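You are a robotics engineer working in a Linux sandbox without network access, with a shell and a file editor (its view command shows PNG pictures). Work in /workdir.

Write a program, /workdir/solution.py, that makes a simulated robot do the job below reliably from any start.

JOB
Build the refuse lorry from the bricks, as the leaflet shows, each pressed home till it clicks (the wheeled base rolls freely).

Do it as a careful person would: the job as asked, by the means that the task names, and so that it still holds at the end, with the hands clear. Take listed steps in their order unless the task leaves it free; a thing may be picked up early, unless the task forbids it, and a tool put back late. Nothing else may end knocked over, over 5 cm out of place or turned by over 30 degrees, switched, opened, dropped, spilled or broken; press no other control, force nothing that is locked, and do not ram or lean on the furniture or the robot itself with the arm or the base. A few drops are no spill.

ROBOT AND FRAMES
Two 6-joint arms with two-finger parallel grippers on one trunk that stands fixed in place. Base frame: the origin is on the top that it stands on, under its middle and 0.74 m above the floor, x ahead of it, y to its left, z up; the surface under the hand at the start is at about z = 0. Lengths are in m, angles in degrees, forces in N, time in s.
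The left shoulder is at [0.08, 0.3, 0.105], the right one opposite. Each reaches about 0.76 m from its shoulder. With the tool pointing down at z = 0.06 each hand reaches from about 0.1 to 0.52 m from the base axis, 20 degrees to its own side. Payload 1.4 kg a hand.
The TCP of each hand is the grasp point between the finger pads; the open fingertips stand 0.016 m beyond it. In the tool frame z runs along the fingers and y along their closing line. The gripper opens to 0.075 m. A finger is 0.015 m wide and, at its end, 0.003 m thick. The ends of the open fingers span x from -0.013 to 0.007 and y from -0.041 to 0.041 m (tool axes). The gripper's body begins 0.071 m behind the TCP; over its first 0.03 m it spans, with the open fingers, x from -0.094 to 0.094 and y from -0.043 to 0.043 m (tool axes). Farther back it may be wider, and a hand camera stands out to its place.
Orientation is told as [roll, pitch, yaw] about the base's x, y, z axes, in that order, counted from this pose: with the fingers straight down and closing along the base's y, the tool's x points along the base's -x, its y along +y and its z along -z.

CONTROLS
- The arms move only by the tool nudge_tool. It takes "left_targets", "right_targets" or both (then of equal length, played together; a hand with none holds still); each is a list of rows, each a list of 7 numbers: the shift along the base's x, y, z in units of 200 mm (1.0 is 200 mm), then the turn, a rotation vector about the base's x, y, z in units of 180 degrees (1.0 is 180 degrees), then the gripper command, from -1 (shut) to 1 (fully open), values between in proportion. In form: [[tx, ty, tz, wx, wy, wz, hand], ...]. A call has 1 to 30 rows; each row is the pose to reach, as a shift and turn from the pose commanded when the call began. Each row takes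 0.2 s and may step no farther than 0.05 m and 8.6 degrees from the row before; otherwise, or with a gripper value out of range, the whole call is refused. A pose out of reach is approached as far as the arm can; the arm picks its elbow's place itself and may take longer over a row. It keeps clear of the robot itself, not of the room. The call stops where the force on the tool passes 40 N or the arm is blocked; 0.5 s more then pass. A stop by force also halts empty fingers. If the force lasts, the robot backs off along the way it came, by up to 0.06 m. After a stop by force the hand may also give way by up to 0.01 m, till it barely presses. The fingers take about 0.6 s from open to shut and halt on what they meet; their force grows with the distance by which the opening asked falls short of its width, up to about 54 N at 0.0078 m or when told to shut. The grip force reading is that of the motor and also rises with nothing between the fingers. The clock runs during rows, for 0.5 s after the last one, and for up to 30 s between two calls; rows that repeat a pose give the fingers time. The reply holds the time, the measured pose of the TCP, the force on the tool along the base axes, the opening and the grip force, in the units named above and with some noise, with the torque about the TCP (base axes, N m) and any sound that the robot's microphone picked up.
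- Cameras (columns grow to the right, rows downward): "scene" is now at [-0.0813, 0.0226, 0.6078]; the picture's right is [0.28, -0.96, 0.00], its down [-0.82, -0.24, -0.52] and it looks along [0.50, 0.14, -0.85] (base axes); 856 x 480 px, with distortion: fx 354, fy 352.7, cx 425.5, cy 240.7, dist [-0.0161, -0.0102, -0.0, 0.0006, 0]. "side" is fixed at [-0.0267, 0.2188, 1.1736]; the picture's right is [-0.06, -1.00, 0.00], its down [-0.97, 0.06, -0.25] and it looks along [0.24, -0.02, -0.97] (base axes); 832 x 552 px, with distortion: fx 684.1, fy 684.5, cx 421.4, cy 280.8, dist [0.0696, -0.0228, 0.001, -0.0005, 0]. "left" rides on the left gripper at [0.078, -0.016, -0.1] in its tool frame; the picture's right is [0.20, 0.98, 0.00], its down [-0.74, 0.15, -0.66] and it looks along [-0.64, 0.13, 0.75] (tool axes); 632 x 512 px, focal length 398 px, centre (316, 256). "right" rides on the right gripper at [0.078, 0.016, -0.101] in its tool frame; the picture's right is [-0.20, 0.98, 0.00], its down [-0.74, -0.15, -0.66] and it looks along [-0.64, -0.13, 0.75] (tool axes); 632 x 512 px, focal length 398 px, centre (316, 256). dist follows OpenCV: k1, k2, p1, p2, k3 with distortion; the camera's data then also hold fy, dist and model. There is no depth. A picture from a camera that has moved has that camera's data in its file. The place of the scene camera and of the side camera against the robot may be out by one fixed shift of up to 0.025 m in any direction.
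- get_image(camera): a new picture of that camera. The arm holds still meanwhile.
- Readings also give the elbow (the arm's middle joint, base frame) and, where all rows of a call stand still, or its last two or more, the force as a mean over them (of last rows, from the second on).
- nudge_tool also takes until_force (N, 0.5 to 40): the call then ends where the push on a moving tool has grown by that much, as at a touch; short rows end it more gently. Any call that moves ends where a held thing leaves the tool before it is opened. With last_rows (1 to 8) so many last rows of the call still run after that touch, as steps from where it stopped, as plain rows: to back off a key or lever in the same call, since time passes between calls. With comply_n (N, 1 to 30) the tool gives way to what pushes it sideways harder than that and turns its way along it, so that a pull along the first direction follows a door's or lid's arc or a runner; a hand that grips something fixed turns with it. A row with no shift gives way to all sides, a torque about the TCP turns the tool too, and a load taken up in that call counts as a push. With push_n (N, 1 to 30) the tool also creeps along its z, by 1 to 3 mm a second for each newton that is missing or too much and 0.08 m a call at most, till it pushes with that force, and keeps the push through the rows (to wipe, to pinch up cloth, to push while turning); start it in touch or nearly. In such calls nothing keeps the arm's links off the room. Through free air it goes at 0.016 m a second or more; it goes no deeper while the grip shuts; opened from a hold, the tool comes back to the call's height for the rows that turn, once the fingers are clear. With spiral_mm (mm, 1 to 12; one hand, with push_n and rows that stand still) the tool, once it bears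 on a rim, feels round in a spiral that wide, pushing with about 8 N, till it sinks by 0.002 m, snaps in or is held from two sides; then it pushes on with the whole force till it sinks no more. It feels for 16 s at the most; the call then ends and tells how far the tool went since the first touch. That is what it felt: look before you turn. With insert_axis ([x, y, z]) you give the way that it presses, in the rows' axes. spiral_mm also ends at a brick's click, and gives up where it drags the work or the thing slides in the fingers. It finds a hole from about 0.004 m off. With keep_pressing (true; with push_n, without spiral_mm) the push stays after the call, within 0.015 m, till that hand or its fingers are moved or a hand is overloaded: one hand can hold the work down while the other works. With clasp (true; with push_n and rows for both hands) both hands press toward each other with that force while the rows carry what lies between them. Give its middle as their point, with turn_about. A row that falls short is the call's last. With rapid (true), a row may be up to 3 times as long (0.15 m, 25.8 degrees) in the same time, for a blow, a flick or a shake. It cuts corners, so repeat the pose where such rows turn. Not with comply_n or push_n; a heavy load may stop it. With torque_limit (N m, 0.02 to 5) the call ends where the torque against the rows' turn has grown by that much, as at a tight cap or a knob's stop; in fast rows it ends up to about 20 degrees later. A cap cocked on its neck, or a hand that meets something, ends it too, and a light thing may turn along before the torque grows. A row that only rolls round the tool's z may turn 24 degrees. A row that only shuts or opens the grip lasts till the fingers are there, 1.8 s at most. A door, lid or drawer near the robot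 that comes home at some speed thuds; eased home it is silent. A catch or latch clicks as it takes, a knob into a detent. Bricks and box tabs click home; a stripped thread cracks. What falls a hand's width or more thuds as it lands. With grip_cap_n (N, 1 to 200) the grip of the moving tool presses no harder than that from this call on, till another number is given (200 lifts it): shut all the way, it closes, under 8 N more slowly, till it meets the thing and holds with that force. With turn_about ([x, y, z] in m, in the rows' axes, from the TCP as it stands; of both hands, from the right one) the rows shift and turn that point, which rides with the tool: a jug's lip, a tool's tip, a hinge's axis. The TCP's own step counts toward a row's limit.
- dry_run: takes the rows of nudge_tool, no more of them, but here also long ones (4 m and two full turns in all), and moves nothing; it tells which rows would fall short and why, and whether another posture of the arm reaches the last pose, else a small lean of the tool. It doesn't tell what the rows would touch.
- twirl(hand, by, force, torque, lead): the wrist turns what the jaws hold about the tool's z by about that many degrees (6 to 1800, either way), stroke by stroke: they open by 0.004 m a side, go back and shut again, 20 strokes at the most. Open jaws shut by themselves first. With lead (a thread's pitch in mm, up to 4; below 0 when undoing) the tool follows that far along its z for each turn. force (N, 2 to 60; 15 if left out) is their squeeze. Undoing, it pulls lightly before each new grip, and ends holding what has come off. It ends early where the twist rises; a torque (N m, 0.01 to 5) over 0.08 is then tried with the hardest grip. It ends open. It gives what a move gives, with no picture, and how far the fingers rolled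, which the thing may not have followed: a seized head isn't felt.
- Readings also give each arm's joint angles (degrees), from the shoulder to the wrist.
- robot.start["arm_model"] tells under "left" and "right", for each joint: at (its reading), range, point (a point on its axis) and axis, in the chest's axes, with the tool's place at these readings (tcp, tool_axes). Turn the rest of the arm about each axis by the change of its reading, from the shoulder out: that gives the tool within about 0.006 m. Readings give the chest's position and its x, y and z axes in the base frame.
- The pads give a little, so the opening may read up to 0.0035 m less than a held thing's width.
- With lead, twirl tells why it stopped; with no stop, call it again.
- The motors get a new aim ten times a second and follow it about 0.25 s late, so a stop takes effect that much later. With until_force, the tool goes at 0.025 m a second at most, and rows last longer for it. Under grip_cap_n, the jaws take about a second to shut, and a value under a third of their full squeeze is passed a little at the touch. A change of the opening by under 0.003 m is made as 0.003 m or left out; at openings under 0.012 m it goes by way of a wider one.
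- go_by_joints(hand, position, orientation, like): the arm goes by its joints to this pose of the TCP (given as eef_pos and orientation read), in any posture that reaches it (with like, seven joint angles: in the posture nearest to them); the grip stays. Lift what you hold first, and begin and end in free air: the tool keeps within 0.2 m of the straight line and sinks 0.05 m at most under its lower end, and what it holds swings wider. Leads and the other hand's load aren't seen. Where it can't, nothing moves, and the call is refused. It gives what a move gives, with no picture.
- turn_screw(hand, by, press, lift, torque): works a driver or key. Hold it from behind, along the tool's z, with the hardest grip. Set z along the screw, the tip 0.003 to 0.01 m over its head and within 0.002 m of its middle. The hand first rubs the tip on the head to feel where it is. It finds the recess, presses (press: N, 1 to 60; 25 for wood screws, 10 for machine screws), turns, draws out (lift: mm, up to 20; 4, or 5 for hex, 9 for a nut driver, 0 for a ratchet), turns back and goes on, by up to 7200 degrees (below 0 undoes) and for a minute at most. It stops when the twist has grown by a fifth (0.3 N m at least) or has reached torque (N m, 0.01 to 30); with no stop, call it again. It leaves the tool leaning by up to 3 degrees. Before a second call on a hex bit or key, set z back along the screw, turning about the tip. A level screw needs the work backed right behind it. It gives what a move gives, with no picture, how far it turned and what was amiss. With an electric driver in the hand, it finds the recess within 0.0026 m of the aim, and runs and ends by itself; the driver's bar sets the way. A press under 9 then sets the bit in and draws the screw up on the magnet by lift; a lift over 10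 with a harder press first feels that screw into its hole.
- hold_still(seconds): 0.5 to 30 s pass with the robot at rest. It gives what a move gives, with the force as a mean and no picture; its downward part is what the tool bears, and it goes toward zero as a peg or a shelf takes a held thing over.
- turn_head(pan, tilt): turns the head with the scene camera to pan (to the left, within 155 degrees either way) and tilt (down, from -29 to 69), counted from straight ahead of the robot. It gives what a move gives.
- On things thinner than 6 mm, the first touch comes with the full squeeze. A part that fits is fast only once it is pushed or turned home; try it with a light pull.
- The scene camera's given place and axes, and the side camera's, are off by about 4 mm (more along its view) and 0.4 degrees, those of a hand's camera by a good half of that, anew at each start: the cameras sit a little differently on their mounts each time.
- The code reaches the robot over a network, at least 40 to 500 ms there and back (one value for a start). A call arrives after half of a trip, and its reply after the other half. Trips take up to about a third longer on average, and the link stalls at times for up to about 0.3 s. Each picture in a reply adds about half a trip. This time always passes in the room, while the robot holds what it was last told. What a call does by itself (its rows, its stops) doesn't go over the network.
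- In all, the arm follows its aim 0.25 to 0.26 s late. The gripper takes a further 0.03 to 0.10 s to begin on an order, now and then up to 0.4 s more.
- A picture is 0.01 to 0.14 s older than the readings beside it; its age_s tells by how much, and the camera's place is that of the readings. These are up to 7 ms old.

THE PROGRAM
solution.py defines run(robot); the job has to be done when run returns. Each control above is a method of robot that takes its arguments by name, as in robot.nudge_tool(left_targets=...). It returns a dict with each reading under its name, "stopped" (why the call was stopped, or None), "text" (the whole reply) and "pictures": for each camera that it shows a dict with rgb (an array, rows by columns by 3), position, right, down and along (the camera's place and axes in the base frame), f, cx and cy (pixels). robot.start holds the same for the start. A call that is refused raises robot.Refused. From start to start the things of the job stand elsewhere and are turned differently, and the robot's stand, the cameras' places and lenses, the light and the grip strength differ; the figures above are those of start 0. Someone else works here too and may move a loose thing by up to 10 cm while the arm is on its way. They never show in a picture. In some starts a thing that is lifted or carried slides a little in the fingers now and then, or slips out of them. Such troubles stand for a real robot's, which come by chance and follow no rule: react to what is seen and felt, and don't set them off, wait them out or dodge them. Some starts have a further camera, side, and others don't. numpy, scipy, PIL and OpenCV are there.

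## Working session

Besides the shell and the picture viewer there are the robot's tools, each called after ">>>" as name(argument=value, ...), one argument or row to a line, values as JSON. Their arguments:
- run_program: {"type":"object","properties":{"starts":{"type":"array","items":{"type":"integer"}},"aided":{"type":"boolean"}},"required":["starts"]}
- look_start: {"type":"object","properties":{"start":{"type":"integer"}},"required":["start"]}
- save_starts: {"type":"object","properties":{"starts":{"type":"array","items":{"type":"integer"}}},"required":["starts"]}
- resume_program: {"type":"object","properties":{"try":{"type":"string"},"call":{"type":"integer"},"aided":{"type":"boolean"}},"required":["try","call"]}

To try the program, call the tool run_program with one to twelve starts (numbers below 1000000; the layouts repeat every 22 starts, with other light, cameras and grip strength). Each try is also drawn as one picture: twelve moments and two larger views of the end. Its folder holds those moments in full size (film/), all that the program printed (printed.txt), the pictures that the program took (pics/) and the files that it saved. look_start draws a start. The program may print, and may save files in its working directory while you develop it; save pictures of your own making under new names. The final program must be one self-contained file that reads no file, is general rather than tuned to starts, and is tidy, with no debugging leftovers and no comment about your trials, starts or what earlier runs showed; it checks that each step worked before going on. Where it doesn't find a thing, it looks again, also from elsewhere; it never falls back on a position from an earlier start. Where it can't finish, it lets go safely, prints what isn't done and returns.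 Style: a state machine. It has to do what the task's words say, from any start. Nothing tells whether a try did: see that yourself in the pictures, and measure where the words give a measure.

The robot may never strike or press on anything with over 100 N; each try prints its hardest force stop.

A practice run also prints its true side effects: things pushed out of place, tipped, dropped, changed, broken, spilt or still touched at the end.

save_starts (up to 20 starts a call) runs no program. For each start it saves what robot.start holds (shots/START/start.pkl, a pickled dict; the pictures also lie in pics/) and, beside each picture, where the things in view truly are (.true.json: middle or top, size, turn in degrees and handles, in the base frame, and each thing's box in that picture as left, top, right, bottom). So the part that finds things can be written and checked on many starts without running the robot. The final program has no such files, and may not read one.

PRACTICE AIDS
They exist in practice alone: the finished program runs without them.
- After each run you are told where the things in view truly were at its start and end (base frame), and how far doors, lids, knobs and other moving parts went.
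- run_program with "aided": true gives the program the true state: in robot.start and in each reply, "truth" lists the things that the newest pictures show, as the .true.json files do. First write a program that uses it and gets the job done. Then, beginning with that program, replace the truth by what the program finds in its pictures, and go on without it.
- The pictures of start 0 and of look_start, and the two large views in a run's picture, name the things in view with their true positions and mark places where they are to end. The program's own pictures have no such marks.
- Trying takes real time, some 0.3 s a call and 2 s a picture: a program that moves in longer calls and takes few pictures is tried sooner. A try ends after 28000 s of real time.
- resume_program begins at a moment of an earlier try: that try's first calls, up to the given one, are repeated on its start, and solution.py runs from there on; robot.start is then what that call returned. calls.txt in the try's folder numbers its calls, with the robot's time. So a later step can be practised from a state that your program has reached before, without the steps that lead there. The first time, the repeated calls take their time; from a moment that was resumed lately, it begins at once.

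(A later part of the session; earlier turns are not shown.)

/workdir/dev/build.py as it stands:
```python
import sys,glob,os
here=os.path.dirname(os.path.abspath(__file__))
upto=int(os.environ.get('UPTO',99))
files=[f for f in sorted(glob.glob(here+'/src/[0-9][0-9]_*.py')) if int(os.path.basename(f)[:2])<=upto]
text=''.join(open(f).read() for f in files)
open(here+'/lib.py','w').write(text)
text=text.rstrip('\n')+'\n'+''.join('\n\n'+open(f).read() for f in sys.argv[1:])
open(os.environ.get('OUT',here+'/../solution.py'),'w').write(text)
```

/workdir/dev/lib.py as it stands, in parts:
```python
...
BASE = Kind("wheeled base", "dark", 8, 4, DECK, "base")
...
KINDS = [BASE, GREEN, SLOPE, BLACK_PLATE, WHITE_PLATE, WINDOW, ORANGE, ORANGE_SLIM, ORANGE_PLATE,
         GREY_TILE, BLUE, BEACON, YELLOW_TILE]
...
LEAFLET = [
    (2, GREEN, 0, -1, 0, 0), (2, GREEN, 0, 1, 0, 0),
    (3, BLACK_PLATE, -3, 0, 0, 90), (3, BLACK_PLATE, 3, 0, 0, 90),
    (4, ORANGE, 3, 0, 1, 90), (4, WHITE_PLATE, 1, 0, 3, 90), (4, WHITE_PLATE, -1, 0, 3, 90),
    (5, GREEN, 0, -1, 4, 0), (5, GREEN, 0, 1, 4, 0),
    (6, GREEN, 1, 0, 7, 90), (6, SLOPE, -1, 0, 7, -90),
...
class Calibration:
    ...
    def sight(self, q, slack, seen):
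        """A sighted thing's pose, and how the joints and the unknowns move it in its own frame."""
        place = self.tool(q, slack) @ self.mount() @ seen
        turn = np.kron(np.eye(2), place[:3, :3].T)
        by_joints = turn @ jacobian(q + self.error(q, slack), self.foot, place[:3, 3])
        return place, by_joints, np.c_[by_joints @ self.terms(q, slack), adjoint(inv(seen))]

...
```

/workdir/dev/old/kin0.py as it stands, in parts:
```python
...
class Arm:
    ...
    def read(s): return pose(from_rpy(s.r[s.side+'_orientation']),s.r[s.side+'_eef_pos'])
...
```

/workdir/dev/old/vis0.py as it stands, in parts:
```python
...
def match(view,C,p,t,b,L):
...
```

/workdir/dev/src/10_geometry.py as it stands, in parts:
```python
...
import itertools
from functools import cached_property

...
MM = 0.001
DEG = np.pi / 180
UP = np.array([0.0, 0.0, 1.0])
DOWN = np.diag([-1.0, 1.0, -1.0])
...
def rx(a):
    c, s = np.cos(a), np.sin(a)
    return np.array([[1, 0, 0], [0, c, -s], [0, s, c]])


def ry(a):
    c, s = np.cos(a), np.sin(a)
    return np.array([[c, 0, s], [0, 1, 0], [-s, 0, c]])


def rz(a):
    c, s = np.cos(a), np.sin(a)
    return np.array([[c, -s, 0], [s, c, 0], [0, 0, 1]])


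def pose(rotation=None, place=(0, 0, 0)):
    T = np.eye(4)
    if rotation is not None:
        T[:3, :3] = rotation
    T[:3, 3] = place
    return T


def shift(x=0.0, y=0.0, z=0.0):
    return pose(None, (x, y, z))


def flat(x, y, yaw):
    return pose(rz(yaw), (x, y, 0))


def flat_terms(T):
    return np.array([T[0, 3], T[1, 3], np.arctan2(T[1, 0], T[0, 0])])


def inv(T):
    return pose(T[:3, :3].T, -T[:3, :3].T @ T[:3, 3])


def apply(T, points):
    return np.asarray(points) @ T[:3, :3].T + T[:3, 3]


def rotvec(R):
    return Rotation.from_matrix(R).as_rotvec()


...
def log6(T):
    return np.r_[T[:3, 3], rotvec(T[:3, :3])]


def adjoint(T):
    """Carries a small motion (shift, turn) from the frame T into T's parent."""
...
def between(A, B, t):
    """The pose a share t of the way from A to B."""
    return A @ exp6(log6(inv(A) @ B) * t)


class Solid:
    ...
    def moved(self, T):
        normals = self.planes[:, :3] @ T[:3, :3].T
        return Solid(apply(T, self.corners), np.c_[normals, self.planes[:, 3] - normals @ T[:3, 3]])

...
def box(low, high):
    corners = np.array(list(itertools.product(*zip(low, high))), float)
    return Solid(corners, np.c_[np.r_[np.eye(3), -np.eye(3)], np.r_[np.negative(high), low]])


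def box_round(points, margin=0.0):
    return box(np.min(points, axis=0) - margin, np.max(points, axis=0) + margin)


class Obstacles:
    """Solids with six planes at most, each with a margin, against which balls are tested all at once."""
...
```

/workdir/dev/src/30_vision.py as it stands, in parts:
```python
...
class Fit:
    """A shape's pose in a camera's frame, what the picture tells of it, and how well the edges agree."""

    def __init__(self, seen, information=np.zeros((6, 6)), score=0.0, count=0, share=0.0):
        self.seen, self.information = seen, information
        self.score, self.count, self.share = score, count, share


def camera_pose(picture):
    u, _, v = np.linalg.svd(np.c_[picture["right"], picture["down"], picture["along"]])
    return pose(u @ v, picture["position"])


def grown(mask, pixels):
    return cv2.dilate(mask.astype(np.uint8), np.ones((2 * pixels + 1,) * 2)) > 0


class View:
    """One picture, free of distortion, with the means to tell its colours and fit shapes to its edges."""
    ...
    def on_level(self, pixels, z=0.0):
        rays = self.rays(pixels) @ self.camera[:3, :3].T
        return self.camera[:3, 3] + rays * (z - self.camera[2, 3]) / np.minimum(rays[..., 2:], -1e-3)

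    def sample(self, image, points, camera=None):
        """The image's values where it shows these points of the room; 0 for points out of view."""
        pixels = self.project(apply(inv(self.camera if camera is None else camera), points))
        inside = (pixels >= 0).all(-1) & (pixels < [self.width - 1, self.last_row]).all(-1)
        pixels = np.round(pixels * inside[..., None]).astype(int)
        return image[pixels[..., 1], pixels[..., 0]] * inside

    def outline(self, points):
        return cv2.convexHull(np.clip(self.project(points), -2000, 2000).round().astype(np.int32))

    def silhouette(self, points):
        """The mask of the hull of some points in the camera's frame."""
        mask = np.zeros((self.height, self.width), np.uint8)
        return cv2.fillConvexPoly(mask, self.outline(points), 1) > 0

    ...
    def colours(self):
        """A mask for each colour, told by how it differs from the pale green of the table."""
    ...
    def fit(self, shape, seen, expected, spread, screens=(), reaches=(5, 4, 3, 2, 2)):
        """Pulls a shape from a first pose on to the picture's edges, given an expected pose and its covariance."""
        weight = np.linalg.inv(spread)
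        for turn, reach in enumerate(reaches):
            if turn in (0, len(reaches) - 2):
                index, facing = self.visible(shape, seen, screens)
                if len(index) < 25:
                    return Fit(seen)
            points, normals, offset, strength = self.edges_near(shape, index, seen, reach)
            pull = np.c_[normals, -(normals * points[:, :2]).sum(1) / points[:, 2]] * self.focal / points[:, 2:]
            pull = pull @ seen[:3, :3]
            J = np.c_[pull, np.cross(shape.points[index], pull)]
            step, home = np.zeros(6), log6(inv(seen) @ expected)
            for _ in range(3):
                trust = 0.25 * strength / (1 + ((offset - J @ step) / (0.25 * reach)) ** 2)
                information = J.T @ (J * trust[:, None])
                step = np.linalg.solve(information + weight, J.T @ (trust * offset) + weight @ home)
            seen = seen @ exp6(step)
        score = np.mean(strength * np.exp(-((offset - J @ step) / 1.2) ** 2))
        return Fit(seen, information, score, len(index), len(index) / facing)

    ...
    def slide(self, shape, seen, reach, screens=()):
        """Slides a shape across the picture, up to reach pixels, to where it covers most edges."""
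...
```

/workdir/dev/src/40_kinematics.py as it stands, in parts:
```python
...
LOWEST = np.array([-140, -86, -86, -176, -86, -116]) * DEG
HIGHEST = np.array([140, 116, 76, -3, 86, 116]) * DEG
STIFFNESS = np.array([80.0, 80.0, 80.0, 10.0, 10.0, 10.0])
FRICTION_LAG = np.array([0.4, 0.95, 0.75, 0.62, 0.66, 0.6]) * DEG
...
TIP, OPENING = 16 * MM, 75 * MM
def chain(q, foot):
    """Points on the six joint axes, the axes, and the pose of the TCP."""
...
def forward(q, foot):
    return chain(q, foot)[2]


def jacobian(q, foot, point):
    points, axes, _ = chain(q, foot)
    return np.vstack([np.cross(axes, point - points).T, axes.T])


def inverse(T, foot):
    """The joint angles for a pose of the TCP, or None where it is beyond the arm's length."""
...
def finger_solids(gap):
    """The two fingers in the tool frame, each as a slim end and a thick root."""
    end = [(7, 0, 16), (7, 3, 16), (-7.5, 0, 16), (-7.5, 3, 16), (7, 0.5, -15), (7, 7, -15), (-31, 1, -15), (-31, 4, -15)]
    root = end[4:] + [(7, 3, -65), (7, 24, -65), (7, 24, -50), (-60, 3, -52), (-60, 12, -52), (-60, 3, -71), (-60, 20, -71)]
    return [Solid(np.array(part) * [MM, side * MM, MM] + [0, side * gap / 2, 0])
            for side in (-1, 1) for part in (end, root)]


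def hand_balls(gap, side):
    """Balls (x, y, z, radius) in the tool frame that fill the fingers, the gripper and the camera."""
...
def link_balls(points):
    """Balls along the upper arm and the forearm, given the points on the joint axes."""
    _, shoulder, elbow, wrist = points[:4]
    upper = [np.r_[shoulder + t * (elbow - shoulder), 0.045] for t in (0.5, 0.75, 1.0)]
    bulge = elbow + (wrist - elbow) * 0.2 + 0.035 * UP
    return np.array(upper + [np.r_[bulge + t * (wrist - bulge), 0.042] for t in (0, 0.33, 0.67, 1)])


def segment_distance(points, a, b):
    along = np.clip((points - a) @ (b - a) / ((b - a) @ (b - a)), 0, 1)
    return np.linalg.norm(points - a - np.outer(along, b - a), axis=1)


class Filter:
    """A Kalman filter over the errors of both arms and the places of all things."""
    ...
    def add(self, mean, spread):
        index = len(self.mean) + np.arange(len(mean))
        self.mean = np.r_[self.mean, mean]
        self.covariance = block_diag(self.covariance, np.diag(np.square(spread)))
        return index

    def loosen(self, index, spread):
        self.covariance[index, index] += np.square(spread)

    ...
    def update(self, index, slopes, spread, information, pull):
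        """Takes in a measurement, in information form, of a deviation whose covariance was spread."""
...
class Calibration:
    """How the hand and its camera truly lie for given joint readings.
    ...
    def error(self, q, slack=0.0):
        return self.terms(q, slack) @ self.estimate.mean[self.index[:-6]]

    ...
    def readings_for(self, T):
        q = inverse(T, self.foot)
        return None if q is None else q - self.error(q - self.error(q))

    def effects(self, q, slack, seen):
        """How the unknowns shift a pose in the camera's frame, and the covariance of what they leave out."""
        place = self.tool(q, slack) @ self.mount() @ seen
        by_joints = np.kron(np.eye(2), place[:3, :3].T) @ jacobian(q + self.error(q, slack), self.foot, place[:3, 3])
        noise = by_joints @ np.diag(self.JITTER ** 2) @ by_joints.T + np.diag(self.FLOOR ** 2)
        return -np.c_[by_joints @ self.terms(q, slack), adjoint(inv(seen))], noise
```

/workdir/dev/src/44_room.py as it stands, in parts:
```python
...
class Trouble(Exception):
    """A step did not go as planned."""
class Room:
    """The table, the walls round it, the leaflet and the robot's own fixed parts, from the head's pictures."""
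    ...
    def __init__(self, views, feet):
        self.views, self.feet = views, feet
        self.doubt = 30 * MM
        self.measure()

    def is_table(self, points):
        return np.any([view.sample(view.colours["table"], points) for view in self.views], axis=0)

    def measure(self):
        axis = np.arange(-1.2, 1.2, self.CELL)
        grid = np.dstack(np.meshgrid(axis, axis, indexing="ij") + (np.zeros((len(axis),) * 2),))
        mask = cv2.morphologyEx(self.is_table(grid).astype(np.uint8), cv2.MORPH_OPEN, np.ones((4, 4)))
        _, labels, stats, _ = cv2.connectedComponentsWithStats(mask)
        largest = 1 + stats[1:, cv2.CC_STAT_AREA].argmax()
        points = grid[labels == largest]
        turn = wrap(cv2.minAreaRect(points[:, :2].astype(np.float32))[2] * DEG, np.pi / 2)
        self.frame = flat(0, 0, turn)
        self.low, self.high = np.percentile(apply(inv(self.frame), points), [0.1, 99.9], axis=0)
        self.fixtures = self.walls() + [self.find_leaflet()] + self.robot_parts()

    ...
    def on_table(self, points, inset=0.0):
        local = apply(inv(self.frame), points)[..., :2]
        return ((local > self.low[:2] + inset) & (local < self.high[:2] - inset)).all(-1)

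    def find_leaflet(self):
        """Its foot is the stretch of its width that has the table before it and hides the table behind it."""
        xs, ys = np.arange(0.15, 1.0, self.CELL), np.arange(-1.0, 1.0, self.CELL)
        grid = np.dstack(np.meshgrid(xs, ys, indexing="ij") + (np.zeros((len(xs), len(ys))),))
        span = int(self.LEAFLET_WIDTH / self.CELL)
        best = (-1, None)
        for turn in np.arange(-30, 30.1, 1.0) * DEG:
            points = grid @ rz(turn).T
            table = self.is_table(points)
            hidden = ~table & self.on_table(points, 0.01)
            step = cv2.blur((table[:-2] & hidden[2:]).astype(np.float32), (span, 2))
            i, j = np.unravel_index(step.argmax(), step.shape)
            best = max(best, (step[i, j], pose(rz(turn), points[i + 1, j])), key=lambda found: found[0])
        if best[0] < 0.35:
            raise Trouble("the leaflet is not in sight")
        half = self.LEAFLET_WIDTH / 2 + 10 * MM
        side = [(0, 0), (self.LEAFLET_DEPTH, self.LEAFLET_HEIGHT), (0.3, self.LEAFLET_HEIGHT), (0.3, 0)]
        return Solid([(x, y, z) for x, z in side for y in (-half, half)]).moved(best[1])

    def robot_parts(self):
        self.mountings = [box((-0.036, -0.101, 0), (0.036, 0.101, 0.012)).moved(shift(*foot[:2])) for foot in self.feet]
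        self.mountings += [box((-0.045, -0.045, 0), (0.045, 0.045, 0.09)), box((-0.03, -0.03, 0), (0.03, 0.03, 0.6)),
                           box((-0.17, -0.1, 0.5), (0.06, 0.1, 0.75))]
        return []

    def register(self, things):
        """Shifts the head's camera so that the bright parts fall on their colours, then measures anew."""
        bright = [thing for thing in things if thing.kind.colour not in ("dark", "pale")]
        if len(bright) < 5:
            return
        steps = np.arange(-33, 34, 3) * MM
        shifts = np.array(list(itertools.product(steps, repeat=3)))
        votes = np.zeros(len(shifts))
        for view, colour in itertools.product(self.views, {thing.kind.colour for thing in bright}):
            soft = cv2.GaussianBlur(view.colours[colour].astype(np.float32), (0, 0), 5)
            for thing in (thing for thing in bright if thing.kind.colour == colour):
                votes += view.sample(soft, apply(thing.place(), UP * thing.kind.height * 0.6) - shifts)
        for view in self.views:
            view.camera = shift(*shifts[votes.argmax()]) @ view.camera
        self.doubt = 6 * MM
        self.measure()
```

```bash
cd /workdir; python3 - <<'EOF'
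p='dev/src/44_room.py';s=open(p).read()
a=s.index("    def robot_parts(self):");b=s.index("    def register(self")
s=s[:a]+s[b:]
s=s.replace(" + [self.find_leaflet()] + self.robot_parts()"," + [self.find_leaflet()]")
s=s.replace("""        self.doubt = 30 * MM
""","""        self.doubt = 30 * MM
        self.plates = [box((-0.036, -0.101, 0), (0.036, 0.101, 0.01)).moved(shift(*foot[:2])) for foot in feet]
        self.mast = [box((-0.045, -0.045, 0), (0.045, 0.045, 0.09)), box((-0.03, -0.03, 0), (0.03, 0.03, 0.6)),
                     box((-0.17, -0.1, 0.5), (0.06, 0.1, 0.75))]
""")
s=s.replace('''    def find_leaflet(self):''','''    def is_open(self, points, margin=0.0):
        """Which of these points on the table have nothing fixed within the margin."""
        fixed = Obstacles((self.fixtures + self.plates + self.mast, margin))
        level = points.reshape(-1, 3) * [1, 1, 0] + 5 * MM * UP
        return self.on_table(points, margin) & (fixed.distance(level) > 0).reshape(points.shape[:-1])

    def find_leaflet(self):''')
open(p,'w').write(s)
p='dev/src/30_vision.py';s=open(p).read()
s=s.replace('''    def __init__(self, seen, information=np.zeros((6, 6)), score=0.0, count=0, share=0.0):
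        self.seen, self.information = seen, information
        self.score, self.count, self.share = score, count, share
''','''    def __init__(self, seen, information=np.zeros((6, 6)), tension=np.zeros(6), score=0.0, count=0, share=0.0):
        self.seen, self.information, self.tension = seen, information, tension
        self.score, self.count, self.share = score, count, share

    def evidence(self):
        return self.count * (self.score - 0.5)

    def pull(self, expected):
        """The picture's own measure of the way from an expected pose, times the information."""
        return self.tension + self.information @ log6(inv(expected) @ self.seen)
''')
s=s.replace("return Fit(seen, information, score, len(index), len(index) / facing)","return Fit(seen, information, weight @ (step - home), score, len(index), len(index) / facing)")
open(p,'w').write(s)
EOF
cat > dev/src/46_world.py <<'EOF'


# ---------------------------------------------------------------- the things on the table

class Thing:
    """A part, or the lorry, that rests on the table; rest is its pose over its spot there."""

    LOOSE = np.array([30 * MM, 30 * MM, 20 * DEG])

    def __init__(self, estimate, kind, place, rest=np.eye(4)):
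        self.estimate, self.kind, self.shape, self.rest = estimate, kind, kind.shape, rest
        self.index = estimate.add(flat_terms(place @ inv(rest)), self.LOOSE)
        self.last_seen = 0

    def place(self):
        return flat(*self.estimate.mean[self.index]) @ self.rest

    def middle(self):
        return flat(*self.estimate.mean[self.index])[:3, 3]

    def put(self, place):
        """Notes that the thing now lies about at this place."""
        self.index = self.estimate.add(flat_terms(place @ inv(self.rest)), self.LOOSE / 6)

    def slopes(self):
        """How its three numbers move it in its own frame."""
        S = np.zeros((6, 3))
        S[:2, :2], S[5, 2] = rz(-self.estimate.mean[self.index[2]])[:2, :2], 1
        return adjoint(inv(self.rest)) @ S

    def bulk(self):
        groups = [self.shape.corners()]
        if self.kind is BASE:
            groups = [BASE.shape.corners(), groups[0][np.abs(groups[0][:, 1]) < BASE.width / 2]]
        return [box_round(corners).moved(self.place()) for corners in groups]


def freedom(rest, roam):
    """The covariance, in its own frame, of a thing that may have slid by about roam and turned to match."""
    A = adjoint(inv(rest))
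    return A @ np.diag(np.square([roam, roam, 0, 0, 0, roam / 0.06])) @ A.T


class World:
    """What is known of the table: where the things are, and which spots still need a look."""

    RANGE, GOOD = 0.37, 0.6

    def __init__(self):
        self.estimate, self.things, self.room, self.looks = Filter(), [], None, 0
        xs, ys = np.arange(-0.2, 0.85, 0.015), np.arange(-1.05, 1.05, 0.015)
        self.cells = np.array([(x, y, 0.0) for x in xs for y in ys])
        self.unseen = np.zeros(len(self.cells))

    def foretell(self, view, thing):
        """A thing's pose in the camera's frame, the unknowns that it hangs on, their slopes, and its noise."""
        view.camera = view.calibration.tool(view.q, view.slack) @ view.calibration.mount()
        seen = inv(view.camera) @ thing.place()
        slopes, noise = view.calibration.effects(view.q, view.slack, seen)
        return seen, np.r_[view.calibration.index, thing.index], np.c_[slopes, thing.slopes()], noise

    def screens(self, view, thing):
        return [solid.moved(inv(view.camera)) for other in self.things
                if other is not thing and np.linalg.norm(other.middle() - thing.middle()) < 0.15
                for solid in other.bulk()]

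    def find(self, view, thing, roam=5 * MM):
        """Fits a known thing near where it is thought to be."""
        seen, index, slopes, noise = self.foretell(view, thing)
        spread = self.estimate.spread(index, slopes) + noise + freedom(thing.rest, roam)
        screens = self.screens(view, thing)
        reach = 2 * np.sqrt(np.trace(spread[:3, :3])) * view.focal / seen[2, 3]
        count = int(np.sqrt(np.trace(spread[3:, 3:])) / (3 * DEG))
        turns = [inv(thing.rest) @ flat(0, 0, i * 5 * DEG) @ thing.rest for i in range(-count, count + 1)]
        _, start = max((view.slide(thing.shape, seen @ turn, reach, screens) for turn in turns), key=lambda s: s[0])
        return view.fit(thing.shape, start, seen, spread, screens)

    def absorb(self, view, thing, fit):
        """Learns from a sight. One that is out of line is put down to the thing having moved, then to noise."""
        for attempt in range(5):
            seen, index, slopes, noise = self.foretell(view, thing)
            spread = self.estimate.spread(index, slopes) + noise * 4 ** max(attempt - 1, 0)
            deviation = np.linalg.solve(fit.information + np.linalg.inv(spread), fit.pull(seen))
            if deviation @ np.linalg.solve(spread, deviation) < 30:
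                break
            if attempt == 0:
                self.estimate.loosen(thing.index, Thing.LOOSE)
        self.estimate.update(index, slopes, spread, fit.information, fit.pull(seen))
        self.foretell(view, thing)
        thing.last_seen = self.looks

    def survey(self, view):
        """Brings the map up to date with a picture from a hand's camera."""
        self.looks += 1
        self.estimate.loosen(view.calibration.index, Calibration.DRIFT)
        explained = np.zeros((view.height, view.width), bool)
        for thing in sorted(self.things, key=lambda thing: np.linalg.norm(thing.middle() - view.camera[:3, 3])):
            explained |= self.revisit(view, thing)
        pixels = np.dstack(np.meshgrid(np.arange(2, view.width, 4), np.arange(2, view.height, 4)))
        ground = view.on_level(pixels)
        near = np.linalg.norm(ground - view.camera[:3, 3], axis=2) < self.RANGE + 0.1
        usable = (near & self.room.is_open(ground, 2 * MM)).repeat(4, 0).repeat(4, 1)[:view.height, :view.width]
        usable &= view.unscreened
        for colour in ("green", "orange", "blue", "yellow", "plain"):
            for blob in self.blobs(view, view.colours[colour] & usable & ~explained):
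                explained |= self.recognise(view, blob, colour, usable & ~explained)
        self.drop_surplus()
        looked = view.sample(view.unscreened, self.cells) & (
            np.linalg.norm(self.cells - view.camera[:3, 3], axis=1) < self.RANGE)
        settled = view.sample(explained | ~grown(~view.colours["table"] & ~explained, 2), self.cells)
        self.unseen[looked] *= np.where(settled[looked], 0.0, 0.5)

    def revisit(self, view, thing):
        """Confirms a known thing, or forgets it if its place is bare. Returns the pixels that it explains."""
        seen = self.foretell(view, thing)[0]
        if seen[2, 3] < 0.05:
            return False
        mask = view.silhouette(apply(seen, thing.shape.corners()))
        shown = mask & view.unscreened
        if shown.sum() < 100 or np.linalg.norm(seen[:3, 3]) > self.RANGE:
            return grown(mask, 8)
        fit = self.find(view, thing)
        if fit.score > self.GOOD and fit.share > 0.45:
            self.absorb(view, thing, fit)
            return grown(view.silhouette(apply(fit.seen, thing.shape.corners())), 4)
        whole = shown.sum() > 0.6 * cv2.contourArea(view.outline(apply(seen, thing.shape.corners())))
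        if whole and thing.kind is not BASE and view.colours["table"][shown].mean() > 0.7:
            self.things.remove(thing)
            self.doubt(thing.middle(), 0.14)
        return False if whole else grown(mask, 4)

    def doubt(self, point, radius):
        near = np.linalg.norm((self.cells - point)[:, :2], axis=1) < radius
        self.unseen[near & self.room.is_open(self.cells, 8 * MM)] = 1.0

    @staticmethod
    def blobs(view, mask):
        mask = cv2.morphologyEx(mask.astype(np.uint8), cv2.MORPH_CLOSE, np.ones((5, 5)))
        count, labels, stats, middles = cv2.connectedComponentsWithStats(
            cv2.morphologyEx(mask, cv2.MORPH_OPEN, np.ones((5, 5))))
        for label in range(1, count):
            distance = np.linalg.norm(view.on_level(middles[label]) - view.camera[:3, 3])
            if distance < World.RANGE and stats[label, cv2.CC_STAT_AREA] * (distance / view.focal) ** 2 > 3e-4:
                yield labels == label

    def recognise(self, view, blob, colour, usable):
        """Tries each kind of that colour on a blob and takes the best into the map. Returns its pixels."""
        shades = {colour}
        if colour == "plain":
            shades = {"dark" if view.colours["dark"][blob].mean() > 0.3 else "pale"}
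        guesses = [(self.guess(view, blob, usable, kind, rest), kind, rest)
                   for kind in KINDS if kind.colour in shades for rest in [np.eye(4)]]
        fit, kind, rest = max(guesses, key=lambda guess: guess[0].evidence())
        if fit.score < self.GOOD + 0.05 or fit.share < 0.75:
            return False
        thing = Thing(self.estimate, kind, view.camera @ fit.seen, rest)
        self.absorb(view, thing, fit)
        self.things = [other for other in self.things if np.linalg.norm(other.middle() - thing.middle()) > 0.025]
        self.things.append(thing)
        return grown(view.silhouette(apply(fit.seen, kind.shape.corners())), 4)

    def guess(self, view, blob, usable, kind, rest):
        """The best fit of one kind to a blob, starting from the turns at which their outlines agree."""
        corners = kind.shape.corners()
        x, y, width, height = cv2.boundingRect(blob.astype(np.uint8))
        x, y = max(x - 60, 0), max(y - 60, 0)
        window = np.s_[y:y + height + 120, x:x + width + 120]
        blob, usable = blob[window], usable[window]
        middle = view.on_level(np.argwhere(blob).mean(0)[::-1] + [x, y], apply(rest, corners)[:, 2].max() / 2)

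        def overlap(seen):
            mask = cv2.fillConvexPoly(np.zeros(blob.shape, np.uint8), view.outline(apply(seen, corners)) - [x, y], 1)
            return np.count_nonzero(mask & blob) / np.count_nonzero(mask & usable | blob)

        poses = [inv(view.camera) @ flat(*middle[:2], turn) @ rest for turn in np.arange(0, kind.period, 7.5 * DEG)]
        overlaps = np.array([overlap(seen) for seen in poses])
        chosen = [poses[i] for i in np.argsort(-overlaps)[:12] if overlaps[i] > max(0.45, overlaps.max() - 0.12)]
        starts = sorted(((*view.slide(kind.shape, seen, 12), seen) for seen in chosen), key=lambda s: -s[0])
        fits = [Fit(poses[0])]
        for _, start, seen in starts[:3]:
            slopes, noise = view.calibration.effects(view.q, view.slack, seen)
            spread = self.estimate.spread(view.calibration.index, slopes) + noise + freedom(rest, 20 * MM)
            fits.append(view.fit(kind.shape, start, seen, spread))
        return max((fit for fit in fits if fit.count == 0 or overlap(fit.seen) > 0.5), key=Fit.evidence)

    def drop_surplus(self):
        """Where a kind is in the map too often, one has been moved: the one seen longest ago goes."""
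        for kind in KINDS:
            found = sorted((thing for thing in self.things if thing.kind is kind), key=lambda thing: -thing.last_seen)
            for thing in found[self.stock[kind]:]:
                self.things.remove(thing)

    def missing(self):
        return [kind for kind in KINDS if sum(thing.kind is kind for thing in self.things) < self.stock[kind]]
EOF
python3 - <<'EOF'
p='/workdir/dev/src/46_world.py';s=open(p).read()
s=s.replace("""        xs, ys = np.arange(-0.2, 0.85""","""        self.stock = Counter([BASE] + [entry[1] for entry in LEAFLET])
        xs, ys = np.arange(-0.2, 0.85""")
open(p,'w').write(s)
EOF
sed -i 's/^from functools import cached_property$/from collections import Counter\nfrom functools import cached_property/' dev/src/10_geometry.py
cat > dev/src/50_arm.py <<'EOF'


# ---------------------------------------------------------------- one arm

def joint_path(stops):
    """Joint readings from stop to stop, with a pause at each so that no corner is cut."""
    path = []
    for start, end in zip(stops, stops[1:]):
        count = int(np.abs((end - start) / [5, 5, 5, 7, 7, 7]).max() / DEG) + 1
        path += [start + (end - start) * (i + 1) / count for i in range(count)] + [end]
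    return path


def tucked(swing, twist=0.0):
    return np.array([swing, -15 * DEG, 5 * DEG, -10 * DEG, 0, twist])


def parked(swing):
    return np.array([swing, -10 * DEG, -45 * DEG, -10 * DEG, 0, 0])


class Arm:
    """Moves one arm in terms of its joint readings, making up for the joints' friction."""

    FLOOR = 50 * MM

    def __init__(self, robot, side, world):
        self.robot, self.side, self.world = robot, side, world
        self.foot = np.r_[robot.start["arm_model"][side]["point"][0][:2], robot.start["chest position"][2]]
        self.other, self.load = None, None
        self.slack, self.grip = np.zeros(6), 1.0
        self.take(robot.start)
        self.aim = self.q.copy()
        mount = inv(forward(self.q, self.foot)) @ camera_pose(robot.start["pictures"][side])
        self.calibration = Calibration(world.estimate, self.foot, mount)

    def take(self, reply):
        roll, pitch, yaw = np.array(reply[self.side + "_orientation"]) * DEG
        self.q = inverse(pose(rz(yaw) @ ry(pitch) @ rx(roll) @ DOWN, reply[self.side + "_eef_pos"]), self.foot)
        self.gap = reply[self.side + "_finger_gap"]
        self.force = np.array(reply[self.side + "_contact_force"])
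        return reply

    def tool(self):
        return self.calibration.tool(self.q, self.slack)

    def solve(self, T, margin=0.0):
        """The readings at which the TCP truly has the pose T, or None where it cannot."""
        q = self.calibration.readings_for(T)
        if q is None or (q < LOWEST + margin).any() or (q > HIGHEST - margin).any():
            return None
        return q

    def look(self):
        view = View(self.robot.get_image(camera=self.side)["pictures"][self.side])
        self.q = inverse(view.camera @ inv(self.calibration.stated_mount), self.foot)
        view.calibration, view.q, view.slack = self.calibration, self.q, self.slack
        mount = self.calibration.mount()
        view.camera = self.tool() @ mount
        view.screens = [solid.moved(inv(mount)) for solid in finger_solids(self.gap)]
        view.last_row = int(0.8 * view.height)
        return view

    # Keeping clear of things.

    def bulk(self):
        """Two boxes round the arm as it stands."""
        points, _, T = chain(self.q, self.foot)
        frame = pose(rz(self.q[0]), self.foot)
        links = link_balls(points)[:, :3]
        column = np.r_[links[:3], [self.foot * [1, 1, 0]]]
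        reach = np.r_[links[2:], apply(T, hand_balls(self.gap, self.side)[:, :3])]
        return [box_round(apply(inv(frame), group), 0.045).moved(frame) for group in (column, reach)]

    def obstacles(self, margin, without=()):
        room = self.world.room
        things = [solid for thing in self.world.things if thing not in without for solid in thing.bulk()]
        return Obstacles((room.fixtures, margin + room.doubt), (room.plates + things, margin),
                         (room.mast + self.other.bulk(), 20 * MM))

    def balls(self, gap=None, load=None):
        """The hand, with its load, as balls in the tool frame."""
        balls, load = hand_balls(gap or self.gap, self.side), load or self.load
        return balls if load is None else np.r_[balls, load.balls()]

    def clearance(self, q, balls, obstacles, floor):
        """The least room that the arm has at q, against obstacles, a floor and its own upper arm."""
        points, _, T = chain(q + self.calibration.error(q), self.foot)
        hand = np.c_[apply(T, balls[:, :3]), balls[:, 3]]
        return min(obstacles.clearance(np.r_[hand, link_balls(points)]), (hand[:, 2] - hand[:, 3]).min() - floor,
                   self.elbow_room(points, hand) - 40 * MM)

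    def elbow_room(self, points, hand):
        ways = ((self.foot * [1, 1, 0], self.foot), (points[1], points[2]))
        return min((segment_distance(hand[:, :3], a, b) - hand[:, 3]).min() for a, b in ways)

    def permits(self, path):
        """Asks the robot, where the hand comes near its body, whether it would follow a path."""
        body, balls = Obstacles((self.world.room.mast + self.other.bulk(), 0)), hand_balls(OPENING, self.side)
        for q in path:
            points, _, T = chain(q, self.foot)
            hand = np.c_[apply(T, balls[:, :3]), balls[:, 3]]
            if min(self.elbow_room(points, hand) - 40 * MM, body.clearance(hand)) < 50 * MM:
                chosen = [path[i] for i in np.unique(np.linspace(0, len(path) - 1, 30).round().astype(int))]
                reply = self.robot.dry_run(**{self.side + "_targets": self.rows(chosen)})
                return "every row is in reach" in reply["text"]
        return True

    def detours(self, start, goal):
        yield []
        for back in (10, 20):
            lift = np.array([0, -back * DEG, 0, 0, 0, 0])
            yield from ([start + lift], [goal + lift], [start + lift, goal + lift])
        for first, second in itertools.product((start[5], goal[5]), repeat=2):
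            yield [tucked(start[0], first), tucked(goal[0], second)]
        chance = np.random.default_rng(self.world.looks)
        for _ in range(60):
            yield [np.clip((end + tucked(end[0], end[5])) / 2 + chance.normal(0, 20 * DEG, 6), LOWEST, HIGHEST)
                   for end in (start, goal)]

    def travel(self, goal, onward=()):
        """Goes to the readings goal through free air; onward is the way that is to follow from there."""
        balls, obstacles = self.balls(), self.obstacles(15 * MM)
        ends = [(end, self.clearance(end, balls, obstacles, self.FLOOR)) for end in (self.q, goal)]

        def clear(q):
            need = min([0.0] + [room - 2 * MM + 0.04 * np.abs(q - end).max() for end, room in ends])
            return self.clearance(q, balls, obstacles, self.FLOOR) >= need

        refusals = 0
        for vias in self.detours(self.q, goal):
            path = joint_path([self.q, *vias, goal])
            if all(clear(q) for q in path):
                if self.permits(path + list(onward)):
                    return self.follow(path)
                refusals += 1
                if refusals > 4:
                    break
        raise Trouble(f"the {self.side} arm has no free way")

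    def park(self):
        if np.abs(self.q - parked(self.q[0])).max() > 3 * DEG:
            self.travel(parked(np.clip(self.q[0] * np.sign(self.foot[1]), -30 * DEG, 10 * DEG) * np.sign(self.foot[1])))

    # Moving.

    def rows(self, aims):
        origin, poses = forward(self.aim, self.foot), [forward(aim, self.foot) for aim in aims]
        return [np.r_[(T[:3, 3] - origin[:3, 3]) / 0.2, rotvec(T[:3, :3] @ origin[:3, :3].T) / np.pi, self.grip].tolist()
                for T in poses]

    def send(self, aims, **options):
        """Plays joint aims, one a row, splitting rows and calls where they would be too long."""
        steps, last = [], self.aim
        for aim in aims:
            step = log6(inv(forward(last, self.foot)) @ forward(aim, self.foot))
            count = int(max(np.linalg.norm(step[:3]) / 0.042, np.linalg.norm(step[3:]) / (7.5 * DEG))) + 1
            steps += [last + (aim - last) * (i + 1) / count for i in range(count)]
            last = aim
        while steps:
            turns = np.array([np.linalg.norm(row[3:6]) for row in self.rows(steps[:30])])
            count = len(turns) if turns.max() < 0.9 else int(np.argmax(turns >= 0.9))
            reply = self.take(self.robot.nudge_tool(**{self.side + "_targets": self.rows(steps[:count])}, **options))
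            self.aim, steps = steps[count - 1], steps[count:]
            if reply["stopped"] or "out of reach" in reply["text"]:
                self.aim = self.q.copy()
                raise Trouble(f"the {self.side} arm fell short: {reply['stopped']}")

    def follow(self, path):
        """Runs through joint readings; each aim leads by the lag of the joints that are on the move."""
        aims, last, lead = [], self.q, np.zeros(6)
        for q in path:
            moving = np.abs(q - last) > 0.12 * DEG
            lead = np.where(moving, np.sign(q - last), lead)
            last = np.where(moving, q, last)
            aim = q + lead * FRICTION_LAG
            aim[0] += lead[0] * 0.18 * DEG
            aims.append(np.clip(aim, LOWEST - 1.5 * DEG, HIGHEST + 0.5 * DEG))
        self.slack = np.where(lead != 0, lead, self.slack)
        self.send(aims)

    def line(self, start, end, pace):
        """Joint readings along the straight way between two true poses."""
        step = log6(inv(start) @ end)
        count = int(max(np.linalg.norm(step[:3]) / pace, np.linalg.norm(step[3:]) / (6 * DEG))) + 1
        path = [self.solve(between(start, end, (i + 1) / count)) for i in range(count)]
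        if any(q is None for q in path):
            raise Trouble("a pose is out of reach")
        return path

    def leaning(self, q, force, point):
        """The aim at which the arm, held at the readings q, presses with a force at a point."""
        return q + jacobian(q + self.calibration.error(q), self.foot, point)[:3].T @ force / STIFFNESS

    def open_to(self, gap, rows=3):
        self.grip = float(np.clip(2 * gap / OPENING - 1, -1, 1))
        self.send([self.aim] * rows)
EOF
cat > dev/src/60_search.py <<'EOF'


# ---------------------------------------------------------------- searching the table

class Scout:
    """Picks, for one arm, the poses from which its camera sees most of what still needs a look."""

    STANCES = [(0.22, 0.13, 15), (0.27, 0.15, -5), (0.36, 0.16, -12), (0.46, 0.15, -20), (0.55, 0.14, -30)]

    def __init__(self, arm):
        self.arm, self.world = arm, arm.world
        poses = [pose(rz(swing * DEG) @ ry(pitch * DEG) @ rx(roll * DEG) @ rz(twist * DEG) @ DOWN,
                      arm.foot * [1, 1, 0] + rz(swing * DEG) @ [out, 0, high])
                 for swing in range(-120, 121, 15) for out, high, pitch in self.STANCES
                 for twist, roll in ((-90, -10), (-45, 10), (0, 0), (45, -10), (90, 10))]
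        self.readings = np.array([q for q in map(arm.solve, poses) if q is not None])
        self.tries = np.zeros(len(self.readings))

    def covers(self, q, cells):
        local = apply(inv(self.arm.calibration.tool(q) @ self.arm.calibration.mount()), cells)
        across, down = np.abs(local[:, 0]) / local[:, 2], local[:, 1] / local[:, 2]
        framed = (across < 0.62) & (down > -0.48) & ((down < -0.15) | (across < 0.13) & (down < 0.2))
        return framed & (local[:, 2] > 0) & (np.linalg.norm(local, axis=1) < World.RANGE - 0.04)

    def best(self):
        """The gain and the number of the most telling pose that is free."""
        arm, wanted = self.arm, self.world.unseen > 0.01
        cells, weights = self.world.cells[wanted], self.world.unseen[wanted]
        own = np.linalg.norm(cells - arm.foot, axis=1) < np.linalg.norm(cells - arm.other.foot, axis=1) + 0.1
        weights = weights * np.where(own, 1.0, 0.1)
        gains = np.array([weights[self.covers(q, cells)].sum() for q in self.readings]) * 0.2 ** self.tries
        gains /= 1 + np.abs((self.readings - arm.q) * [1, 1, 1, 0.3, 0.3, 0.3]).sum(1) / 3
        balls, obstacles = arm.balls(), arm.obstacles(15 * MM)
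        for number in np.argsort(-gains):
            if arm.clearance(self.readings[number], balls, obstacles, Arm.FLOOR) > 5 * MM:
                return gains[number], number
        return 0.0, 0

    def visit(self, number):
        self.tries[number] += 1
        self.arm.other.park()
        self.arm.travel(self.readings[number])
        self.world.survey(self.arm.look())
EOF
cat > dev/exp_stock.py <<'EOF'
import pickle,time
def run(robot):
    world=World();L,R=Arm(robot,'left',world),Arm(robot,'right',world);L.other,R.other=R,L
    log=[];heads=[]
    for arm in (L,R): arm.follow(joint_path([arm.q,tucked(arm.q[0]),parked(arm.q[0])]))
    for pan in (-35,5,45):
        robot.turn_head(pan=pan,tilt=52);heads.append(robot.get_image(camera='scene')['pictures']['scene'])
    try:
        t=time.process_time();world.room=room=Room([View(p) for p in heads],[L.foot,R.foot]);print('room',room.low.round(3),room.high.round(3),round(time.process_time()-t,1))
        odd=~np.any([v.sample(~grown(~v.colours['table'],2),world.cells) for v in room.views],axis=0)
        world.unseen=np.where(odd,1.0,0.15)*room.is_open(world.cells,8*MM)
        scouts=[Scout(L),Scout(R)];cur=0
        orig=World.survey
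        def survey(self,view):
            orig(self,view);log.append((('left','right')[view.calibration is R.calibration],view.q,view.slack,view.rgb))
        World.survey=survey
        for k in range(60):
            if not world.missing(): break
            b=[s.best() for s in scouts]
            if b[1-cur][0]>4*b[cur][0]: cur=1-cur
            if b[cur][0]<0.3: break
            try: scouts[cur].visit(b[cur][1])
            except Trouble as e: print(e)
        print('looks',world.looks,'missing',[k.name for k in world.missing()],'cpu',round(time.process_time()-t,1))
        room.register(world.things)
    finally:
        pickle.dump(dict(heads=heads,log=log,things=[(t.kind.name,t.place()) for t in world.things],start=robot.start),open('log.pkl','wb'))
EOF
python3 dev/build.py dev/exp_stock.py; cat > /tmp/b7.py <<'EOF'
import sys;sys.path.insert(0,'dev');from draw import *
import time
for s in (0,1,12,15):
    S=pickle.load(open(f'shots/{s}/start.pkl','rb'))
    class Rb: start=S
    w=World();L,R=Arm(Rb,'left',w),Arm(Rb,'right',w);L.other,R.other=R,L
    t=time.time();w.room=Room([View(S['pictures']['scene'])],[L.foot,R.foot]);print(w.room.low,w.room.high,w.room.fixtures[-1].corners[:2].ravel(),time.time()-t)
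    w.unseen=1.0*w.room.is_open(w.cells,8*MM)
    for a in (L,R):
        class R2:
            def get_image(self,camera): return S
        a.robot=R2();t=time.time();w.survey(a.look());print([(x.kind.name,x.middle()[:2]) for x in w.things],time.time()-t)
    t=time.time();sc=Scout(L);print(len(sc.readings),sc.best(),time.time()-t)
EOF
python3 /tmp/b7.py
```

```text
[-0.06 -0.35  0.  ] [0.74 0.83 0.  ] [0.55 0.01 0.   0.55 0.45 0.  ] 0.8803038597106934
[('blue 2x2 brick', array([0.45, 0.3 ]))] 0.3105316162109375
[('blue 2x2 brick', array([0.45, 0.3 ])), ('black plate', array([ 0.43, -0.25]))] 0.07608413696289062
374 (np.float64(97.84238106221788), np.int64(134)) 0.10100817680358887
[-0.06 -0.33  0.  ] [0.73 0.83 0.  ] [0.53 0.06 0.   0.5  0.5  0.  ] 0.8361616134643555
[('green 2x4 brick', array([0.19, 0.64])), ('white plate', array([0.32, 0.69]))] 0.2501699924468994
[('green 2x4 brick', array([0.19, 0.64])), ('white plate', array([0.32, 0.69]))] 0.1102762222290039
323 (np.float64(88.58183169642325), np.int64(285)) 0.09359955787658691
[-0.02 -0.67  0.  ] [0.69 0.51 0.  ] [ 0.49 -0.36  0.    0.47  0.08  0.  ] 0.8374290466308594
[('yellow round brick', array([0.54, 0.26]))] 0.28154969215393066
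[('yellow round brick', array([0.54, 0.26])), ('green sloped brick', array([ 0.35, -0.38])), ('yellow tile', array([ 0.38, -0.27])), ('black plate', array([ 0.41, -0.19]))] 0.27233004570007324
323 (np.float64(93.61112439897445), np.int64(97)) 0.10311269760131836
[-0.08 -0.69  0.  ] [0.7  0.49 0.  ] [ 0.5  -0.32  0.    0.5   0.12  0.  ] 0.8462293148040771
[('green 2x4 brick', array([0.42, 0.36]))] 0.12793183326721191
[('green 2x4 brick', array([0.42, 0.36])), ('green 2x4 brick', array([ 0.46, -0.17])), ('black plate', array([ 0.47, -0.45]))] 0.30350542068481445
323 (np.float64(91.75966907988585), np.int64(97)) 0.08810544013977051
```

>>> run_program(
  starts=[0,1,12],
)

```text
start 0: the program ran to its end; ended at 121 s after 49 calls; force stops 0; side effects: none; picture: runs/024_start0/film.png
truly, at the start (base frame, m): dark grey wheeled base middle [0.351, 0.19, 0.018], turned 114.0 degrees; green two-by-four brick middle [0.255, 0.603, 0.012], turned -91.0 degrees; green two-by-four brick middle [0.35, 0.018, 0.012], turned -77.0 degrees; black two-by-four building plate middle [0.113, -0.093, 0.005], turned 135.0 degrees; black two-by-four building plate middle [0.42, -0.242, 0.005], turned 108.0 degrees; orange two-by-four brick middle [0.206, 0.135, 0.012], turned 98.0 degrees; white two-by-four building plate middle [0.195, 0.364, 0.005], turned -78.0 degrees; white two-by-four building plate middle [0.387, 0.694, 0.005], turned 111.0 degrees; green two-by-four brick middle [0.462, 0.745, 0.012], turned 119.0 degrees; green two-by-four brick middle [0.476, 0.385, 0.012], turned 104.0 degrees; green two-by-four sloped brick middle [0.48, 0.112, 0.012], turned -131.0 degrees; green two-by-four brick middle [0.07, 0.169, 0.012], turned 23.0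 degrees; orange one-by-four brick middle [0.496, 0.55, 0.012], turned 103.0 degrees; orange one-by-four brick middle [0.127, 0.642, 0.012], turned -109.0 degrees; white one-by-four window frame middle [0.322, 0.515, 0.021], turned -163.0 degrees; grey two-by-four building tile middle [0.493, 0.196, 0.003], turned 122.0 degrees
truly, at the end (base frame, m): dark grey wheeled base middle [0.351, 0.19, 0.018], turned 114.0 degrees; green two-by-four brick middle [0.255, 0.603, 0.012], turned -91.0 degrees; green two-by-four brick middle [0.35, 0.018, 0.012], turned -77.0 degrees; black two-by-four building plate middle [0.113, -0.093, 0.005], turned 135.0 degrees; black two-by-four building plate middle [0.42, -0.242, 0.005], turned 108.0 degrees; orange two-by-four brick middle [0.206, 0.135, 0.012], turned 98.0 degrees; white two-by-four building plate middle [0.195, 0.364, 0.005], turned -78.0 degrees; white two-by-four building plate middle [0.387, 0.694, 0.005], turned 111.0 degrees; green two-by-four brick middle [0.462, 0.745, 0.012], turned 119.0 degrees; green two-by-four brick middle [0.476, 0.385, 0.012], turned 104.0 degrees; green two-by-four sloped brick middle [0.48, 0.112, 0.012], turned -131.0 degrees; green two-by-four brick middle [0.07, 0.169, 0.012], turned 23.0 degrees; orange one-by-four brick middle [0.496, 0.55, 0.012], turned 103.0 degrees; orange one-by-four brick middle [0.127, 0.642, 0.012], turned -109.0 degrees; white one-by-four window frame middle [0.322, 0.515, 0.021], turned -163.0 degrees; grey two-by-four building tile middle [0.493, 0.196, 0.003], turned 122.0 degrees
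room [-0.067 -0.351  0.   ] [0.744 0.832 0.   ] 1.8
looks 19 missing [] cpu 7.8

start 1: the program ran to its end; ended at 115 s after 49 calls; force stops 0; side effects: none; picture: runs/024_start1/film.png
truly, at the start (base frame, m): dark grey wheeled base middle [0.312, 0.204, 0.018], turned -79.0 degrees; green two-by-four brick middle [0.472, 0.394, 0.012], turned 81.0 degrees; green two-by-four brick middle [0.368, -0.266, 0.012], turned -136.0 degrees; black two-by-four building plate middle [0.497, -0.07, 0.005], turned 36.0 degrees; black two-by-four building plate middle [0.334, -0.006, 0.005], turned 175.0 degrees; orange two-by-four brick middle [0.439, 0.04, 0.012], turned -11.0 degrees; white two-by-four building plate middle [0.66, 0.659, 0.005], turned 67.0 degrees; white two-by-four building plate middle [0.321, 0.693, 0.005], turned 170.0 degrees; green two-by-four brick middle [0.416, 0.67, 0.012], turned 62.0 degrees; green two-by-four brick middle [0.189, 0.637, 0.012], turned -4.0 degrees; green two-by-four sloped brick middle [0.223, -0.148, 0.012], turned 93.0 degrees; green two-by-four brick middle [0.131, -0.052, 0.012], turned -127.0 degrees; orange one-by-four brick middle [0.184, 0.358, 0.012], turned -43.0 degrees; orange one-by-four brick middle [0.58, 0.57, 0.012], turned -118.0 degrees; white one-by-four window frame middle [0.409, 0.34, 0.021], turned -120.0 degrees; grey two-by-four building tile middle [0.28, 0.382, 0.003], turned 155.0 degrees
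truly, at the end (base frame, m): dark grey wheeled base middle [0.312, 0.204, 0.018], turned -79.0 degrees; green two-by-four brick middle [0.472, 0.394, 0.012], turned 81.0 degrees; green two-by-four brick middle [0.368, -0.266, 0.012], turned -136.0 degrees; black two-by-four building plate middle [0.497, -0.07, 0.005], turned 36.0 degrees; black two-by-four building plate middle [0.334, -0.006, 0.005], turned 175.0 degrees; orange two-by-four brick middle [0.439, 0.04, 0.012], turned -11.0 degrees; white two-by-four building plate middle [0.66, 0.659, 0.005], turned 67.0 degrees; white two-by-four building plate middle [0.321, 0.693, 0.005], turned 170.0 degrees; green two-by-four brick middle [0.416, 0.67, 0.012], turned 62.0 degrees; green two-by-four brick middle [0.189, 0.637, 0.012], turned -4.0 degrees; green two-by-four sloped brick middle [0.223, -0.148, 0.012], turned 93.0 degrees; green two-by-four brick middle [0.131, -0.052, 0.012], turned -127.0 degrees; orange one-by-four brick middle [0.184, 0.358, 0.012], turned -43.0 degrees; orange one-by-four brick middle [0.58, 0.57, 0.012], turned -118.0 degrees; white one-by-four window frame middle [0.409, 0.34, 0.021], turned -120.0 degrees; grey two-by-four building tile middle [0.28, 0.382, 0.003], turned 155.0 degrees
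room [-0.064 -0.336  0.   ] [0.728 0.836 0.   ] 1.8
looks 18 missing [] cpu 7.3

start 12: the program ran to its end; ended at 188 s after 72 calls; force stops 0; side effects: none; picture: runs/024_start12/film.png
truly, at the start (base frame, m): dark grey wheeled base middle [0.314, -0.135, 0.018], turned 73.0 degrees; green two-by-four brick middle [0.164, 0.086, 0.012], turned -136.0 degrees; green two-by-four brick middle [0.36, -0.485, 0.012], turned -32.0 degrees; black two-by-four building plate middle [0.425, -0.191, 0.005], turned -56.0 degrees; black two-by-four building plate middle [0.183, -0.416, 0.005], turned -85.0 degrees; orange two-by-four brick middle [0.379, 0.024, 0.012], turned -42.0 degrees; white two-by-four building plate middle [0.085, 0.106, 0.005], turned -65.0 degrees; white two-by-four building plate middle [0.261, 0.025, 0.005], turned -66.0 degrees; green two-by-four brick middle [0.208, 0.377, 0.012], turned -80.0 degrees; green two-by-four brick middle [0.361, 0.32, 0.012], turned -4.0 degrees; green two-by-four sloped brick middle [0.365, -0.384, 0.012], turned 92.0 degrees; green two-by-four brick middle [0.279, -0.272, 0.012], turned 98.0 degrees; orange one-by-four brick middle [0.434, 0.118, 0.012], turned 9.0 degrees; orange one-by-four brick middle [0.354, 0.205, 0.012], turned -76.0 degrees; white one-by-four window frame middle [0.239, 0.137, 0.021], turned 85.0 degrees; grey two-by-four building tile middle [0.518, 0.186, 0.003], turned -27.0 degrees
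truly, at the end (base frame, m): dark grey wheeled base middle [0.314, -0.135, 0.018], turned 73.0 degrees; green two-by-four brick middle [0.164, 0.086, 0.012], turned -136.0 degrees; green two-by-four brick middle [0.36, -0.485, 0.012], turned -32.0 degrees; black two-by-four building plate middle [0.425, -0.191, 0.005], turned -56.0 degrees; black two-by-four building plate middle [0.183, -0.416, 0.005], turned -85.0 degrees; orange two-by-four brick middle [0.379, 0.024, 0.012], turned -42.0 degrees; white two-by-four building plate middle [0.085, 0.106, 0.005], turned -65.0 degrees; white two-by-four building plate middle [0.261, 0.025, 0.005], turned -66.0 degrees; green two-by-four brick middle [0.208, 0.377, 0.012], turned -80.0 degrees; green two-by-four brick middle [0.361, 0.32, 0.012], turned -4.0 degrees; green two-by-four sloped brick middle [0.365, -0.384, 0.012], turned 92.0 degrees; green two-by-four brick middle [0.279, -0.272, 0.012], turned 98.0 degrees; orange one-by-four brick middle [0.434, 0.118, 0.012], turned 9.0 degrees; orange one-by-four brick middle [0.354, 0.205, 0.012], turned -76.0 degrees; white one-by-four window frame middle [0.239, 0.137, 0.021], turned 85.0 degrees; grey two-by-four building tile middle [0.518, 0.186, 0.003], turned -27.0 degrees
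room [-0.116 -0.68   0.   ] [0.696 0.508 0.   ] 1.8
the left arm has no free way
the left arm has no free way
looks 25 missing [] cpu 10.3
```

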